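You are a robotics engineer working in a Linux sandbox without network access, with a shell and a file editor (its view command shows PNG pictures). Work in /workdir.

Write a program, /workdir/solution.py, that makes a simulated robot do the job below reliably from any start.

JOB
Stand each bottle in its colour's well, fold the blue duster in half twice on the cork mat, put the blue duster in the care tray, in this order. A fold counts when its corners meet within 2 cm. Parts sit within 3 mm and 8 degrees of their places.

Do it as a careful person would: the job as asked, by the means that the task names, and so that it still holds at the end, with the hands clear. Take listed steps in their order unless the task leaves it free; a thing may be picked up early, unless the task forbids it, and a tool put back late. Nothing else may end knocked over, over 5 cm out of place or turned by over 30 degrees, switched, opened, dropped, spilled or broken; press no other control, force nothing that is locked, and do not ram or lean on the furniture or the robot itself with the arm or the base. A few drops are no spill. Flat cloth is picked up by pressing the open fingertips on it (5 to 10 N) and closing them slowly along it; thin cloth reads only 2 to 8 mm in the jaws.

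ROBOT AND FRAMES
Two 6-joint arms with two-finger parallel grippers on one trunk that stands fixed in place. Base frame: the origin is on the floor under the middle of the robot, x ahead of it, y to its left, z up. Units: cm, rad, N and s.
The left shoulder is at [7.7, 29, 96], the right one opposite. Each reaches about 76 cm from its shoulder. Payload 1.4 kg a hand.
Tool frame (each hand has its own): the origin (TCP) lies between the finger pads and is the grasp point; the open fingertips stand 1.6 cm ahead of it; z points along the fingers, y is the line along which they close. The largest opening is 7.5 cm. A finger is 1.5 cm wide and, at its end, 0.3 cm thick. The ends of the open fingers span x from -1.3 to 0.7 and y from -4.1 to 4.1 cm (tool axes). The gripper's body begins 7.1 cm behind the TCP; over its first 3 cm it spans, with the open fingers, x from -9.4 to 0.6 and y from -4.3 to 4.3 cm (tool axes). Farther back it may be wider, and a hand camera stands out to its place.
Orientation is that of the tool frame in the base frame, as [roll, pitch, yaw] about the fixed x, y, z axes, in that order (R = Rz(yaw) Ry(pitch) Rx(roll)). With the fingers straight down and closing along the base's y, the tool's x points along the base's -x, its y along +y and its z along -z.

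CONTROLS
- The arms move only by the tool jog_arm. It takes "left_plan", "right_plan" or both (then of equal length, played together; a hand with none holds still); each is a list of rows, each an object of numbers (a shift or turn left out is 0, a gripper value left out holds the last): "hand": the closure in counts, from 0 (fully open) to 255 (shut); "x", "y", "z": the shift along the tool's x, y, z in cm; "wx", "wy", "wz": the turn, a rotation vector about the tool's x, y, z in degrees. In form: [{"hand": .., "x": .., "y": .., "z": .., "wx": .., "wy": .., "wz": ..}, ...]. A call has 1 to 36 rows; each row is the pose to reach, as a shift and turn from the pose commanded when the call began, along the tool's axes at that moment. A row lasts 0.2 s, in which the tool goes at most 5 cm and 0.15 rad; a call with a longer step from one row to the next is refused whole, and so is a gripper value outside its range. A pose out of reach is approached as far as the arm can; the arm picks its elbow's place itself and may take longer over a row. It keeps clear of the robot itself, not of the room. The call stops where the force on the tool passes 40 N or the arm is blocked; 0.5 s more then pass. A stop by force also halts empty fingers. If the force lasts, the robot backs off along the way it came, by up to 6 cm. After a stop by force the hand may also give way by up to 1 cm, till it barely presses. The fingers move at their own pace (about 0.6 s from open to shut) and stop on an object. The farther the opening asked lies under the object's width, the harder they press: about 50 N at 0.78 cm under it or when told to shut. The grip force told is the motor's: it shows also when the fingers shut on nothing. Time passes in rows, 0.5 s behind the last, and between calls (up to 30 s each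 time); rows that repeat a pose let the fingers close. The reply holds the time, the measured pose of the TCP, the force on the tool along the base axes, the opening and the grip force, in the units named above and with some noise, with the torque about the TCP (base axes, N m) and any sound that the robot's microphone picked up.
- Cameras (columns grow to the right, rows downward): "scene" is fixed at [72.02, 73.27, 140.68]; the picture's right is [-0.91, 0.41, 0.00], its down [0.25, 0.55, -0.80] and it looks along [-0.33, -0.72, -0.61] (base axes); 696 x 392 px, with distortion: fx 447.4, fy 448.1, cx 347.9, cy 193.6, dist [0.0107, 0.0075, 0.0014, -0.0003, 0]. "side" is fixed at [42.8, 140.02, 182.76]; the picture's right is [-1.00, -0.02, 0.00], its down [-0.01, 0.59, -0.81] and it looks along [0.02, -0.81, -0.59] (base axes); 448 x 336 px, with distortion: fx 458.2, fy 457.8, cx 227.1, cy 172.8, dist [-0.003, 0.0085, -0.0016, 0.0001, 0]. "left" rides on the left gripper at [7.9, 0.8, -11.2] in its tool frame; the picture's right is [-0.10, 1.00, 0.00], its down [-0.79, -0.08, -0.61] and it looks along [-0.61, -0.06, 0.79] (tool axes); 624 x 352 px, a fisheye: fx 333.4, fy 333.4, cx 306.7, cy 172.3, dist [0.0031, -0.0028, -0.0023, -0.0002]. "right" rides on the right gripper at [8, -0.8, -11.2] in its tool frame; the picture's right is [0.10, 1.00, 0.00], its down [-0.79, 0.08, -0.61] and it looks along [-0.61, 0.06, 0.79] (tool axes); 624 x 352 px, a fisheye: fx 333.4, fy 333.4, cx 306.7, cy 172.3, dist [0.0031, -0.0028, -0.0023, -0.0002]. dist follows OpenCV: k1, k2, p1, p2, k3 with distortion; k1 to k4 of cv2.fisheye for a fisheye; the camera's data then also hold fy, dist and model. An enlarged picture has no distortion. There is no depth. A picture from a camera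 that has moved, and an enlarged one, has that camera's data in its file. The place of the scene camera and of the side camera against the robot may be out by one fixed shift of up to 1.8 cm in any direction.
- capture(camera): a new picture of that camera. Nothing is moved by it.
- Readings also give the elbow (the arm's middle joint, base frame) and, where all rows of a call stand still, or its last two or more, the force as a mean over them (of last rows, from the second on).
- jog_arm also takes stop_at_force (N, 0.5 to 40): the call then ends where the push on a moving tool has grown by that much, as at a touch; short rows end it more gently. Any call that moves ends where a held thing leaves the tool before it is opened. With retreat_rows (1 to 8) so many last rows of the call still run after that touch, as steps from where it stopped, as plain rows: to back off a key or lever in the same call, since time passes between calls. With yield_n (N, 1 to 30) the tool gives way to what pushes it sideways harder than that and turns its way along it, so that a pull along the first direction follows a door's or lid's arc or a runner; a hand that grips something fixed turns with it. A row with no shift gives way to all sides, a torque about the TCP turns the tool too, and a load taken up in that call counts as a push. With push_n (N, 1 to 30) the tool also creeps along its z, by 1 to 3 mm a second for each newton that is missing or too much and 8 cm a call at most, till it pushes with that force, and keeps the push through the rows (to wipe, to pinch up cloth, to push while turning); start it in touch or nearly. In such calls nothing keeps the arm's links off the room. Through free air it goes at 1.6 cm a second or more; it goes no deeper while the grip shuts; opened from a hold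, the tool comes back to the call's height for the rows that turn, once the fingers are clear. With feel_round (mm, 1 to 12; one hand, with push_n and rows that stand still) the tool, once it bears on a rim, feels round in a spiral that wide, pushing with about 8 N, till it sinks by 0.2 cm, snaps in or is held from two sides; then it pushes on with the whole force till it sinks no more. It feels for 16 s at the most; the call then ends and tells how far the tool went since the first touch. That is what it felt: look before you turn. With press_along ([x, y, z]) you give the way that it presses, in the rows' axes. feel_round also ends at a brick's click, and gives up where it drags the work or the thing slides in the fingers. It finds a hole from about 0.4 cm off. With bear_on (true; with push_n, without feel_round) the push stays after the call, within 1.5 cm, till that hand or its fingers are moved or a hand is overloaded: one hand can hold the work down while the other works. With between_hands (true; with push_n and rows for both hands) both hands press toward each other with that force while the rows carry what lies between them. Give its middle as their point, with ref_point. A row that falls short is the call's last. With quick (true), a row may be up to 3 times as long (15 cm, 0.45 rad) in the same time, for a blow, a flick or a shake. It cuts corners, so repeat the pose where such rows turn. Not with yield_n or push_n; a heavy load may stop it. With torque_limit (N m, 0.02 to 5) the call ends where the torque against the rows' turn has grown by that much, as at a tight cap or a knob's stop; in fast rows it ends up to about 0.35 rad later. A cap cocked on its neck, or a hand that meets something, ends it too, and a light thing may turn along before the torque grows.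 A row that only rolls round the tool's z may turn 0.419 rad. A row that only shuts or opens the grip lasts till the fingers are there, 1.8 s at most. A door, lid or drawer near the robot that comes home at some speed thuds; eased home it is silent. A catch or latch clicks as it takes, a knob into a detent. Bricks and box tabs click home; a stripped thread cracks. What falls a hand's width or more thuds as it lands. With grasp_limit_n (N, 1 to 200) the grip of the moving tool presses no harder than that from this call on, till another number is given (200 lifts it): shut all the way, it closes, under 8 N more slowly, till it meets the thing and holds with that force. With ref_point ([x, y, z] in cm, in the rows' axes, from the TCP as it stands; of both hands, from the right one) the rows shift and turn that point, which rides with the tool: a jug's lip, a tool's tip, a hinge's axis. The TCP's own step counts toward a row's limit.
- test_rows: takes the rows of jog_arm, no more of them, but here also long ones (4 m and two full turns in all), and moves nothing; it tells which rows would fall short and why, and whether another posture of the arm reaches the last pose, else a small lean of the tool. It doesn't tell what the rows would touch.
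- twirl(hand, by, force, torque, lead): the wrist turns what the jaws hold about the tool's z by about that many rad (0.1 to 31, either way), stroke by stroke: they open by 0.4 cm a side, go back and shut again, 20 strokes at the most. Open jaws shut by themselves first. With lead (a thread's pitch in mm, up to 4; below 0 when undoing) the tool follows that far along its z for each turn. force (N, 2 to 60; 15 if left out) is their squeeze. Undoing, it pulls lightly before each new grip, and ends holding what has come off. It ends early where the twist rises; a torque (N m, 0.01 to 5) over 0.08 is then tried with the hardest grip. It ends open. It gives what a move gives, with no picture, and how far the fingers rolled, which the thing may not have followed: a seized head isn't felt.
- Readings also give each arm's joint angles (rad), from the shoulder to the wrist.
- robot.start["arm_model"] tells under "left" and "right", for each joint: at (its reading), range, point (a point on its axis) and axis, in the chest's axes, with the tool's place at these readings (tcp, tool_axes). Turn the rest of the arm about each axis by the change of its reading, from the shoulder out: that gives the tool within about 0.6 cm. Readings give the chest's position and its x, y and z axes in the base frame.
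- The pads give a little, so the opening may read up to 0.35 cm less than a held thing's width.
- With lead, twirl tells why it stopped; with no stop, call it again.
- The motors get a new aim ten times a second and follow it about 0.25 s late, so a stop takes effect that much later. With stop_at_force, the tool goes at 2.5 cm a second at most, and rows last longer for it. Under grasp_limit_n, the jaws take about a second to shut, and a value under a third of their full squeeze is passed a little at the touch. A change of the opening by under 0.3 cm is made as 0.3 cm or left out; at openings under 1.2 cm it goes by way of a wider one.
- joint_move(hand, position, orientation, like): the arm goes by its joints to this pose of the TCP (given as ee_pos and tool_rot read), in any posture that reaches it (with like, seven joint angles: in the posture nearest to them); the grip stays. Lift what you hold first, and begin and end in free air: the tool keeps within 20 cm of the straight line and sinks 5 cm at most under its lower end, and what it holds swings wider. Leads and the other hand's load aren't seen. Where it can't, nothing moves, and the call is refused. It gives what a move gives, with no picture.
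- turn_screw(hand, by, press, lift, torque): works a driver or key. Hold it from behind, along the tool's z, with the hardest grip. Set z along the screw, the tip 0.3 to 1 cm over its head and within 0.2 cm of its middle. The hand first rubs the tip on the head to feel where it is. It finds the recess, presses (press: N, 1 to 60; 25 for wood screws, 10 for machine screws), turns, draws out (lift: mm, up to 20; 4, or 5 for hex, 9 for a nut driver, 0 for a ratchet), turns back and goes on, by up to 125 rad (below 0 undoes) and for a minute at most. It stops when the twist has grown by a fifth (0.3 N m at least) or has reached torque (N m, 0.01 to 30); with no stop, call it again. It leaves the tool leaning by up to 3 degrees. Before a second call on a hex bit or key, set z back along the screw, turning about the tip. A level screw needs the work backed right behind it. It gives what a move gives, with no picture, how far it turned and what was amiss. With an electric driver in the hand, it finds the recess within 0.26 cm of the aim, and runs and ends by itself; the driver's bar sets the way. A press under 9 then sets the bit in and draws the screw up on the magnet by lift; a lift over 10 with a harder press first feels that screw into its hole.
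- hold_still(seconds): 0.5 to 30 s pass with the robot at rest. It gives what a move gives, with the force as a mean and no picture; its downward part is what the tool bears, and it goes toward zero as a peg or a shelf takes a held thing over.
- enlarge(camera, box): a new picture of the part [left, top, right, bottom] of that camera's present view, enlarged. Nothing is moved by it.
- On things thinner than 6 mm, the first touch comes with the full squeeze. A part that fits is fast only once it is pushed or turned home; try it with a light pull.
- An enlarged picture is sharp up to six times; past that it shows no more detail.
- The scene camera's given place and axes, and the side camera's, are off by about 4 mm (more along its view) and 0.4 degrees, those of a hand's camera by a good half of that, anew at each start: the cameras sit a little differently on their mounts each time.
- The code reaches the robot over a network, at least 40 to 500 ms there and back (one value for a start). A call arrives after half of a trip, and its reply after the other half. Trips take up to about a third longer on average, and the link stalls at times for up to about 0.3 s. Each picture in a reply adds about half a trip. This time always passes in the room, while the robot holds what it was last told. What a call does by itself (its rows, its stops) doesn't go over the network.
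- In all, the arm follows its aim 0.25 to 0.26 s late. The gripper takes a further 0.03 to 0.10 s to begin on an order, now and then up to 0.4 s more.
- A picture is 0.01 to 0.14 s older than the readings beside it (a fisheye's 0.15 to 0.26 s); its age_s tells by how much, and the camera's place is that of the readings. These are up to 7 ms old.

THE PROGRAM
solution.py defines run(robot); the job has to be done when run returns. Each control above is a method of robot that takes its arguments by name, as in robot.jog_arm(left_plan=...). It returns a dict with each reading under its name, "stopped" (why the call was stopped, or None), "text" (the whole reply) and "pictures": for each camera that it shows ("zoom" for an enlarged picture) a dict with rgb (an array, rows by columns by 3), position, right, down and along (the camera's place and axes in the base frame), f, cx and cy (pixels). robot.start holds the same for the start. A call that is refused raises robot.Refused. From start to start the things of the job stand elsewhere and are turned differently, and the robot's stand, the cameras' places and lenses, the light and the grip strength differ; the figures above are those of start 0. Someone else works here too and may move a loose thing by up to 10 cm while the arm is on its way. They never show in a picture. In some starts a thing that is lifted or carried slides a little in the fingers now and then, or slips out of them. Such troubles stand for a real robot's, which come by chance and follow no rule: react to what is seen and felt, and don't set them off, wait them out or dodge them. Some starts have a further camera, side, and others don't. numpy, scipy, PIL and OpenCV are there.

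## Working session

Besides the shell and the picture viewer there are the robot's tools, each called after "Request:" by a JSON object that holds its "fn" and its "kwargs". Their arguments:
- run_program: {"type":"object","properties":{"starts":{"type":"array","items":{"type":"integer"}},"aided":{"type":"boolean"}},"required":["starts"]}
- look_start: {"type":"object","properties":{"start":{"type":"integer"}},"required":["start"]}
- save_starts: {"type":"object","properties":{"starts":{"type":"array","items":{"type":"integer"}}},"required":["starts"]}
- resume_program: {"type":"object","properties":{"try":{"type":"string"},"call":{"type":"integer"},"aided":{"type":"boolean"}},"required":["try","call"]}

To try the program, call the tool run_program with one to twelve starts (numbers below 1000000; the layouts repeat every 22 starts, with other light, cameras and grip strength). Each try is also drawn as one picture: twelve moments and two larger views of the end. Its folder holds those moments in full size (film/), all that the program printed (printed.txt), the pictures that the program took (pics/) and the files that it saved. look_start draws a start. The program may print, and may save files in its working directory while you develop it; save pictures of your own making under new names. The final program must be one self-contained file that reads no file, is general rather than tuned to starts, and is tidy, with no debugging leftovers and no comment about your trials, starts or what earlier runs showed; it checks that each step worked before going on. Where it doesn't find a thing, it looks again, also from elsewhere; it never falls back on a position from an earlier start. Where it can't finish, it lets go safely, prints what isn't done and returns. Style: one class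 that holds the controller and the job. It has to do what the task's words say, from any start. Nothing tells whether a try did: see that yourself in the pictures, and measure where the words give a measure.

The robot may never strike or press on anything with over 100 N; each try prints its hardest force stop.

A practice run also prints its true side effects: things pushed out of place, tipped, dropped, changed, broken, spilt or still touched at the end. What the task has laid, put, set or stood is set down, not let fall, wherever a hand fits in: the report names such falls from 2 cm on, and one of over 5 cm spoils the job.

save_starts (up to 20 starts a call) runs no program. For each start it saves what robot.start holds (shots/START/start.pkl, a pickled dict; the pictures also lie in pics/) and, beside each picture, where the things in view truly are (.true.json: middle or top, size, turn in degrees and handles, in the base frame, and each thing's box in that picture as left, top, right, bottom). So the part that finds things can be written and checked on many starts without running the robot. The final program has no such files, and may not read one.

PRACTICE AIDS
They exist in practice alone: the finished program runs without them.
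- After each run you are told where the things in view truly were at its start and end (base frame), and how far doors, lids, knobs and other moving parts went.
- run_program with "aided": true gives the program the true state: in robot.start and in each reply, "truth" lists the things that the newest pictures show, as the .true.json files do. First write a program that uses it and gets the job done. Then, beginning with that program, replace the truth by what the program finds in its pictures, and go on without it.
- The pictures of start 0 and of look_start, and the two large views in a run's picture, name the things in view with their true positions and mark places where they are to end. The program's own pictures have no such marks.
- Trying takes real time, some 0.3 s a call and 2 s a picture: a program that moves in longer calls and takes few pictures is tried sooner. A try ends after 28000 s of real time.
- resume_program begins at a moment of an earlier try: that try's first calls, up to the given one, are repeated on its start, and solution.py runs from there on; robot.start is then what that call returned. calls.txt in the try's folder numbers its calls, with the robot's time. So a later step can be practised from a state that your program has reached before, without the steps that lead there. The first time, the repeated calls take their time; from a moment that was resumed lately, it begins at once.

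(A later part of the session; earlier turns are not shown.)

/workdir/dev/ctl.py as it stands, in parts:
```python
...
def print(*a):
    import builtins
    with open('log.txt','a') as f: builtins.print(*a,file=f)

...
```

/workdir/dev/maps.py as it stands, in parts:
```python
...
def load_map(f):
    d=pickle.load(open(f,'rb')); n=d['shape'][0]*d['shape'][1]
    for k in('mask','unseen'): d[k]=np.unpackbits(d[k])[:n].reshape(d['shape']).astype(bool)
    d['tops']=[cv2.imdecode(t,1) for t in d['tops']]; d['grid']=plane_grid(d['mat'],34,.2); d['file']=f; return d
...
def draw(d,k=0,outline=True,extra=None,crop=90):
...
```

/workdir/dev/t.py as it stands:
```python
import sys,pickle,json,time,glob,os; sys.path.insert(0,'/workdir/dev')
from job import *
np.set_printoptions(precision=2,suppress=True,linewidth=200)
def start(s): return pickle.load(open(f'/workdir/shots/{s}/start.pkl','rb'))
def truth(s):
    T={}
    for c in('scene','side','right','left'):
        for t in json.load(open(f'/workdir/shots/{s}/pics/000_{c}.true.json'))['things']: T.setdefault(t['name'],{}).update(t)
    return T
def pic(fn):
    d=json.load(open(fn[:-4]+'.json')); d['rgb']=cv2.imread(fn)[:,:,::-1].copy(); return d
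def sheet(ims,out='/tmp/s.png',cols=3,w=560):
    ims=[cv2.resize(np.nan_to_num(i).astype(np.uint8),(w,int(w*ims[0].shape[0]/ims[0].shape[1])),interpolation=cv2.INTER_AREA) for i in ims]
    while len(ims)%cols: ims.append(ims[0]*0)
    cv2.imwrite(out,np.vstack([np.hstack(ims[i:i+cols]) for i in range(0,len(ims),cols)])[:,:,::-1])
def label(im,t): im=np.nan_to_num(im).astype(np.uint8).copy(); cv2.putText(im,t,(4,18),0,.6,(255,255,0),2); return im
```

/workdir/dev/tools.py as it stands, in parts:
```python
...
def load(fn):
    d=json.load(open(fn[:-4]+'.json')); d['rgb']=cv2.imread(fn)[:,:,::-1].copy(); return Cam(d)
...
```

```bash
cd /workdir; ls runs/016_start19/film; grep -n -A22 "^MAP 66" runs/016_start19/log.txt | cut -c1-250; grep -A3 "^MAP 82" runs/016_start19/log.txt | cut -c1-250; for s in 3 4 7 8 10 19; do grep -h -E "HUNG|STOP" runs/016_start$s/log.txt | cut -c1-230; done
```

```text
00_0s.png
01_15s.png
02_30s.png
03_51s.png
04_67s.png
05_92s.png
06_114s.png
07_145s.png
08_175s.png
09_211s.png
10_254s.png
11_290s.png
93:MAP 66 area 135.08 hidden 0.00
94-TRUE corners ((4.70, 6.10, 0.10), (-3.00, 8.30, 0.10), (4.90, 8.20, 0.60), (5.50, -10.20, 0.20)) open 0.19 top 79.90 sides [ 8.   7.9 18.4 16.3] n 66
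95-  #67 t80.0 jog_arm n=8  l [46.19, 14.54, 83.2] F[-2.1, -0.1, -0.6] w3.99
96-  #68 capture left
97-seen left [0.4 0.4] 0.87 0.81
98-  #69 t82.0 jog_arm n=3  l [46.78, 14.43, 78.2] F[-0.2, 0.2, 0.8] w3.99
99-  #70 t82.8 jog_arm n=1  l [46.61, 14.78, 76.55] F[-2.6, 0.8, 0.1] w3.99
100-tip off left [0.11 0.15 0.62]
101-  #71 t91.6 jog_arm n=16 {'push_n': 7, 'grasp_limit_n': 200} l [46.53, 14.81, 75.96] F[-1.0, 0.3, 7.6] w0.84
102-  #72 t92.4 jog_arm n=1  l [46.53, 14.81, 75.96] F[-1.6, 0.2, 8.0] w0.84
103-  #73 t93.5 jog_arm n=3  l [46.24, 14.95, 78.18] F[0.2, 0.4, -0.1] w0.24
104-PINCH True left w0.24
105-  #74 t97.8 jog_arm n=18  l [39.0, -0.22, 116.9] F[-0.2, 0.7, -1.2] w0.24
106-  #75 t98.9 hold_still n=0 {'seconds': 0.5} l [38.93, -0.09, 116.94] F[-0.6, 2.0, -2.1] w0.24 | r [27.08, -27.04, 96.95] F[-0.6, -0.2, 0.4] w7.46
107-  #76 t103.9 jog_arm n=22  l [39.1, 36.88, 77.04] F[-0.1, -0.5, 0.9] w0.24
108-  #77 t104.9 jog_arm n=1  l [39.13, 36.85, 77.04] F[-1.2, -0.1, 0.7] w3.53
109-  #78 t105.9 jog_arm n=2  l [39.2, 36.84, 83.69] F[0.3, -0.5, 0.0] w3.53
110-  #79 t108.1 jog_arm n=8  l [26.63, 27.25, 102.88] F[0.5, 0.7, -0.9] w7.49 | r [27.13, -27.22, 97.08] F[0.6, 0.3, -0.1] w7.46
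111-  #80 enlarge scene
112-  #81 enlarge side
113-  #82 capture left
114-MAP 82 area 250.56 hidden 0.00
115-TRUE corners ((2.50, -3.80, 0.10), (-4.80, -10.00, 0.10), (-3.60, -6.90, 0.40), (-3.40, 12.50, 0.70)) open 0.32 top 78.00 sides [ 9.6  3.3 19.4 17.3] n 82
MAP 82 area 250.56 hidden 0.00
TRUE corners ((2.50, -3.80, 0.10), (-4.80, -10.00, 0.10), (-3.60, -6.90, 0.40), (-3.40, 12.50, 0.70)) open 0.32 top 78.00 sides [ 9.6  3.3 19.4 17.3] n 82
hands ((right, left)) (0.96)
  #83 t113.5 jog_arm n=18  l [41.04, 34.66, 83.32] F[-1.7, -0.9, -0.1] w3.99 | r [37.42, 12.66, 82.82] F[3.0, 2.3, 0.5] w3.95
HUNG left w0.4 corner1 d2.0 right w0.25 corner3 d1.5
  #119 t194.2 jog_arm n=16 {'push_n': 7, 'grasp_limit_n': 200} r [46.17, 8.29, 76.7] F[-0.2, 0.6, -0.5] w1.13 STOP stopped in row 13 (right hand): the held thing left the tool; the commanded pose is now the measured one
HUNG left w0.23 corner2 d1.3 right w0.2 corner3 d7.9
HUNG left w0.14 corner1 d1.7 right w0.2 corner0 d1.4
HUNG left w0.25 corner3 d1.2 right w0.2 corner0 d2.3
HUNG left w0.31 corner1 d1.4 right w0.26 corner2 d2.0
HUNG left w0.19 corner3 d1.6 right w0.26 corner2 d2.7
HUNG left w0.19 corner3 d2.2 right w0.19 corner0 d1.3
HUNG left w0.26 corner2 d3.3 right w0.24 corner1 d2.2
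HUNG left w0.24 corner3 d1.8 right w0.22 corner0 d1.6
HUNG left w0.27 corner0 d3.2 right w0.23 corner3 d1.6
  #111 t187.6 jog_arm n=15 {'push_n': 7, 'grasp_limit_n': 200} l [56.12, 23.56, 75.95] F[-1.6, 0.7, 1.9] w0.72 STOP stopped in row 13 (left hand): the held thing left the tool; the commanded pose is now the measured one
HUNG left w0.23 corner1 d4.3 right w0.19 corner3 d5.3
HUNG left w0.38 corner2 d2.2 right w0.15 corner0 d1.3
HUNG left w0.32 corner3 d5.3 right w0.28 corner1 d7.5
HUNG left w0.2 corner2 d1.6 right w0.2 corner0 d1.7
  #139 t301.2 jog_arm n=15 {'push_n': 7, 'grasp_limit_n': 200} l [60.24, 24.02, 76.92] F[0.7, 0.7, -0.2] w1.12 STOP stopped in row 12 (left hand): the held thing left the tool; the commanded pose is now the measured one
HUNG left w0.32 corner2 d1.3 right w0.2 corner1 d1.8
HUNG left w0.24 corner3 d4.9 right w0.24 corner0 d2.1
  #18 t23.8 jog_arm n=14  r [45.49, -27.91, 85.31] F[-1.6, 0.5, -0.7] w0.0 STOP stopped in row 12 (right hand): the held thing left the tool; the commanded pose is now the measured one
  #26 t36.6 jog_arm n=9  r [48.1, -16.07, 85.79] F[-1.4, -0.2, -0.6] w0.0 STOP stopped in row 9 (right hand): the held thing left the tool; the commanded pose is now the measured one
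HUNG left w0.21 corner1 d3.6 right w0.24 corner3 d7.1
HUNG left w0.16 corner0 d0.6 right w0.27 corner3 d5.8
HUNG left w0.26 corner0 d1.6 right w0.15 corner3 d2.5
  #178 t280.3 jog_arm n=15 {'push_n': 7, 'grasp_limit_n': 200} l [43.92, 16.28, 76.31] F[0.3, -0.3, -0.4] w2.04 STOP stopped in row 10 (left hand): the held thing left the tool; the commanded pose is now the measured one
HUNG left w0.24 corner3 d1.9 right w0.28 corner2 d1.8
HUNG left w0.42 corner0 d3.5 right w0.21 corner2 d1.6
```

View /workdir/runs/016_start19/film.png

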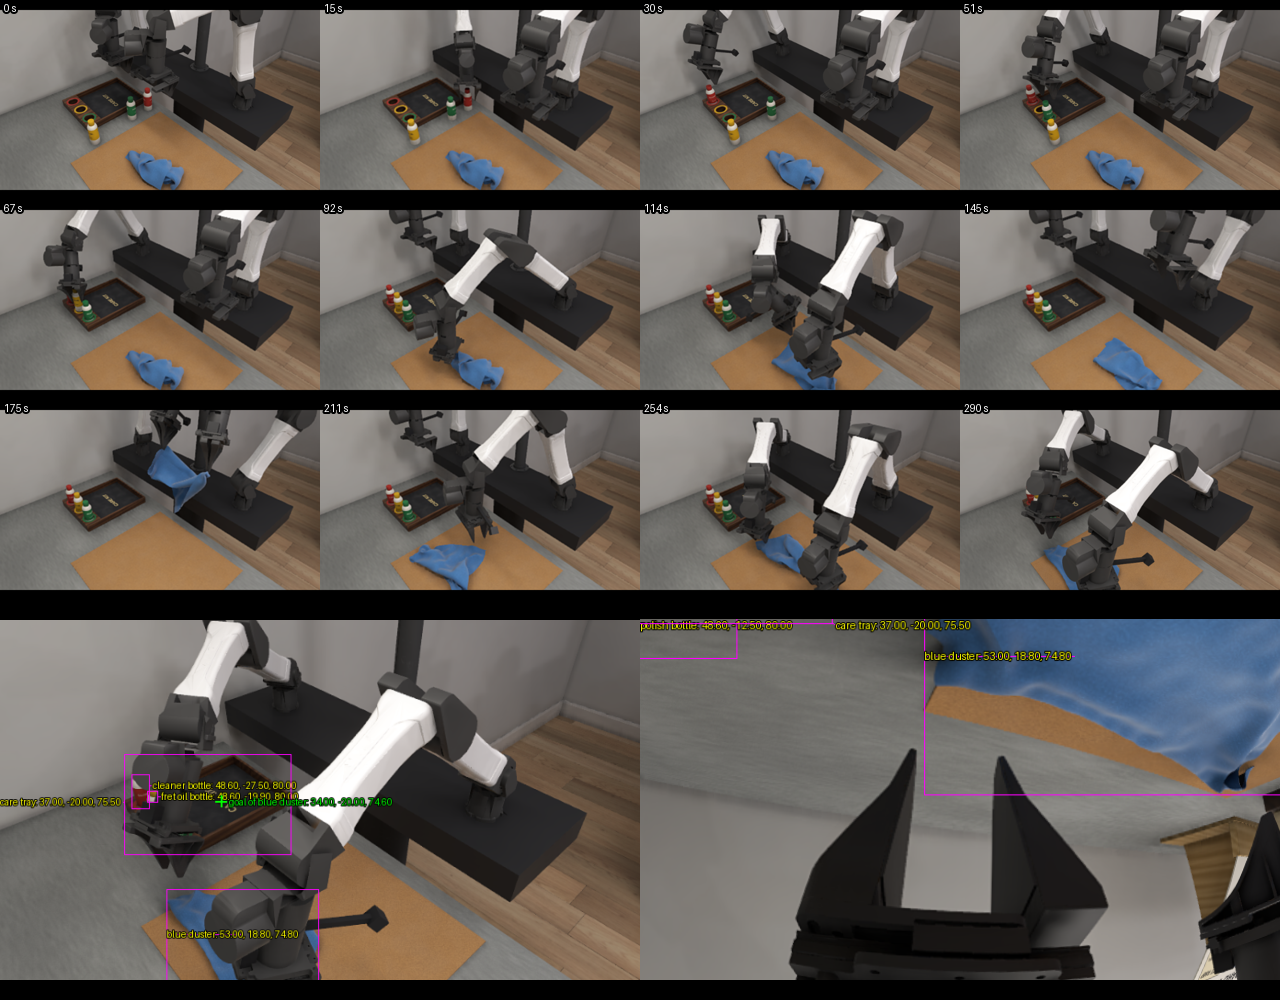

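```bash
cd /workdir; sed -n 9,62p runs/016_start10/log.txt | cut -c1-200; python - <<'E'
import pickle
c=pickle.load(open('/workdir/runs/016_start10/calls.pkl','rb'))
for i in (18,26): print([l for l in c[i][2]['text'].split('\n') if not l.startswith(('left_','right_','chest'))])
for i in (17,20,21,25,28,29):
    print(i,c[i][0],[(t['name'],t.get('centre'),{k:v for k,v in t.items() if 'til' in k or 'lean' in k or 'lying' in k}) for t in c[i][2].get('truth') or [] if 'bottle' in t['name']])
E
```

```text
plans {red: (1.50, 0.45), yellow: (1.50, 0.45), green: (1.36, 0.55)}
  #9 t12.2 jog_arm n=8  r [22.86, -9.75, 87.56] F[0.1, 0.2, 1.1] w6.0
  #10 capture right
  #11 t14.6 jog_arm n=4  r [24.77, -7.06, 81.3] F[0.5, 0.6, -0.8] w6.0
  #12 t15.4 jog_arm n=1  r [24.8, -7.06, 81.2] F[-0.1, 0.3, 0.0] w6.0
  #13 t16.2 jog_arm n=1  r [24.8, -7.04, 81.19] F[0.0, -0.8, 0.2] w6.0
  #14 t17.0 jog_arm n=1  r [24.8, -7.04, 81.19] F[0.2, 0.4, 0.8] w6.0
  #15 t17.8 jog_arm n=1  r [24.8, -7.04, 81.19] F[0.9, -0.5, 0.1] w6.0
  #16 t19.4 jog_arm n=1 {'grasp_limit_n': 40} r [24.83, -7.09, 81.16] F[-0.6, -0.3, 1.8] w3.49
  #17 t20.3 jog_arm n=2  r [24.58, -7.51, 85.33] F[-0.5, -0.2, -1.3] w3.49
  #18 t23.8 jog_arm n=14  r [45.49, -27.91, 85.31] F[-1.6, 0.5, -0.7] w0.0 STOP stopped in row 12 (right hand): the held thing left the tool; the commanded pose is now the measured one
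  #19 capture scene
  #20 capture side
plans {red: (1.50, 0.45), yellow: (1.50, 0.45), green: (1.42, 0.65)}
  #21 t28.3 jog_arm n=8  r [28.46, -8.81, 87.24] F[-0.2, 0.6, 0.0] w6.0
  #22 capture right
  #23 t30.6 jog_arm n=4  r [32.86, -5.46, 80.15] F[-0.7, 0.0, 0.9] w6.0
  #24 t32.7 jog_arm n=1 {'grasp_limit_n': 40} r [32.97, -5.47, 80.21] F[0.3, -0.1, 0.0] w3.46
  #25 t33.7 jog_arm n=2  r [32.8, -5.85, 84.22] F[0.3, 0.9, -1.4] w3.46
  #26 t36.6 jog_arm n=9  r [48.1, -16.07, 85.79] F[-1.4, -0.2, -0.6] w0.0 STOP stopped in row 9 (right hand): the held thing left the tool; the commanded pose is now the measured one
  #27 capture scene
  #28 capture side
plans {red: (1.22, 0.65), yellow: (1.46, 0.35), green: (1.30, 0.45)}
  #29 t40.6 jog_arm n=6  r [37.19, -8.95, 88.18] F[-1.1, -1.3, -0.6] w5.96
  #30 capture right
  #31 t43.1 jog_arm n=4  r [39.41, -7.24, 80.01] F[-1.0, -0.4, 0.8] w5.96
  #32 t45.1 jog_arm n=1 {'grasp_limit_n': 40} r [39.53, -7.28, 79.94] F[-0.1, -0.2, 0.1] w3.48
  #33 t46.1 jog_arm n=2  r [39.4, -7.46, 83.84] F[0.9, 1.1, -1.7] w3.48
  #34 t48.6 jog_arm n=9  r [48.88, -24.4, 84.75] F[1.6, 2.0, -1.7] w3.46
  #35 capture right
held [1.99 0.3  5.31] [-0.02 -0.01  1.  ] 0.93 ring [ 49.31 -24.86  76.94] [-0.19  0.05  0.2 ] 0.62
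  #36 t50.2 jog_arm n=1  r [49.04, -24.7, 84.61] F[-0.4, -0.6, -1.5] w3.46
step 1.40 [0.09 0.05 1.73]
  #37 t51.2 jog_arm n=2  r [49.1, -24.64, 83.71] F[0.3, -0.3, -0.3] w3.46
step 0.70 [0.12 0.11 0.84]
  #38 t52.1 jog_arm n=1  r [48.97, -24.81, 83.29] F[-2.1, -1.5, -0.3] w3.46
step 0.44 [-0.03 -0.06  0.43]
  #39 t53.3 jog_arm n=3  r [48.96, -24.66, 81.86] F[-0.3, -1.0, -0.8] w3.46
step -1.00 [-0.05  0.08 -0.99]
  #40 t54.5 jog_arm n=3  r [48.97, -24.81, 80.58] F[-0.8, 0.4, 2.4] w3.46
step -2.50 [-0.06 -0.06 -2.25]
  #41 t55.5 jog_arm n=1  r [49.16, -24.77, 80.56] F[-0.5, 0.2, -0.3] w5.46
  #42 t56.7 jog_arm n=3  r [46.44, -25.23, 88.35] F[0.5, -0.7, 0.7] w5.46
  #43 capture right
seated [-0.08  0.14  0.25] [-0.02 -0.01  1.  ] 0.84
  #44 capture scene
  #45 capture side
plans {red: (1.14, 0.85), green: (1.32, 0.25)}
  #46 t61.3 jog_arm n=6  r [38.9, -16.77, 88.97] F[-2.7, -0.1, -0.4] w5.96
  #47 capture right
  #48 t63.9 jog_arm n=4  r [40.47, -15.28, 79.86] F[-0.9, -0.2, 0.8] w5.96
  #49 t65.5 jog_arm n=1 {'grasp_limit_n': 40} r [40.41, -15.25, 79.77] F[-0.7, -0.5, 0.9] w3.49
  #50 t66.5 jog_arm n=2  r [40.14, -15.43, 83.73] F[-1.1, -0.5, -1.3] w3.49
  #51 t67.9 jog_arm n=4  r [48.62, -16.7, 85.28] F[-0.7, 0.5, -2.2] w3.49
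['t: 23.8', "right joints allow a turn about the tool's z of: [2.094, -2.094]", 'stopped in row 12 (right hand): the held thing left the tool; the commanded pose is now the measured one']
['t: 36.6', "right joints allow a turn about the tool's z of: [2.094, -2.094]", 'stopped in row 9 (right hand): the held thing left the tool; the commanded pose is now the measured one']
17 jog_arm [('polish bottle', [32.8, -7.0, 79.4], {'tilt': 0}), ('fret oil bottle', [39.6, -8.7, 79.4], {'tilt': 0}), ('cleaner bottle', [24.8, -8.5, 83.6], {'tilt': 1})]
20 capture [('polish bottle', [32.8, -7.0, 79.4], {'tilt': 0}), ('fret oil bottle', [39.6, -8.7, 79.4], {'tilt': 0}), ('cleaner bottle', [40.4, -23.4, 80.0], {'tilt': 0})]
21 jog_arm [('polish bottle', [32.8, -7.0, 79.4], {'tilt': 0}), ('fret oil bottle', [39.6, -8.7, 79.4], {'tilt': 0}), ('cleaner bottle', [40.4, -23.4, 80.0], {'tilt': 0})]
25 jog_arm [('polish bottle', [32.4, -7.2, 83.4], {'tilt': 2}), ('fret oil bottle', [39.6, -8.7, 79.4], {'tilt': 0}), ('cleaner bottle', [40.4, -23.4, 80.0], {'tilt': 0})]
28 capture [('polish bottle', [40.4, -16.3, 80.0], {'tilt': 0}), ('fret oil bottle', [39.6, -8.7, 79.4], {'tilt': 0}), ('cleaner bottle', [40.4, -23.4, 80.0], {'tilt': 0})]
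29 jog_arm [('polish bottle', [40.4, -16.3, 80.0], {'tilt': 0}), ('fret oil bottle', [39.6, -8.7, 79.4], {'tilt': 0}), ('cleaner bottle', [40.4, -23.4, 80.0], {'tilt': 0})]
```

```bash
cd /workdir; grep -h -o "sides \[.*\]" runs/016*/log.txt | tr -d 'sides[]' | tr ' ' '\n' | sort -n | tail -12 | tr '\n' ' '; echo; grep -A1 "^MAP 151" runs/016_start3/log.txt; python - <<'E'
import pickle
c=pickle.load(open('/workdir/runs/016_start3/calls.pkl','rb'))
print([t for t in c[151][2]['truth'] if 'duster' in t['name']])
E
cd dev; python - <<'E'
from maps import *
d=load_map('/workdir/runs/016_start3/map151.pkl'); d2=load_map('/workdir/runs/016_start4/map141.pkl')
sheet([draw(x,k,outline=False,crop=120) for x in (d,d2) for k in range(len(x['tops']))],cols=3,w=530)
E
```

```text
25.2 25.3 25.7 25.8 26.3 26.3 26.6 26.9 27.3 27.3 27.9 29.4 
MAP 151 area 803.60 hidden 0.00
TRUE corners ((9.30, -18.80, 2.20), (9.90, 7.00, 2.00), (-13.80, 8.30, 0.10), (-16.70, -15.70, 0.10)) open 0.93 top 76.80 sides [25.8 23.8 24.2 26.3] n 151
[{'name': 'blue duster', 'centre': [44.4, 13.0, 74.6], 'corners': [[31.0, 0.4, 74.5], [57.3, -1.3, 76.5], [58.2, 25.6, 75.3], [33.9, 28.0, 75.5]], 'top_z': 76.8, 'own_corners': [[57.3, -1.3, 76.5], [57.9, 24.5, 76.3], [34.2, 25.8, 74.4], [31.3, 1.8, 74.4]], 'lies_open': 0.93}]
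```

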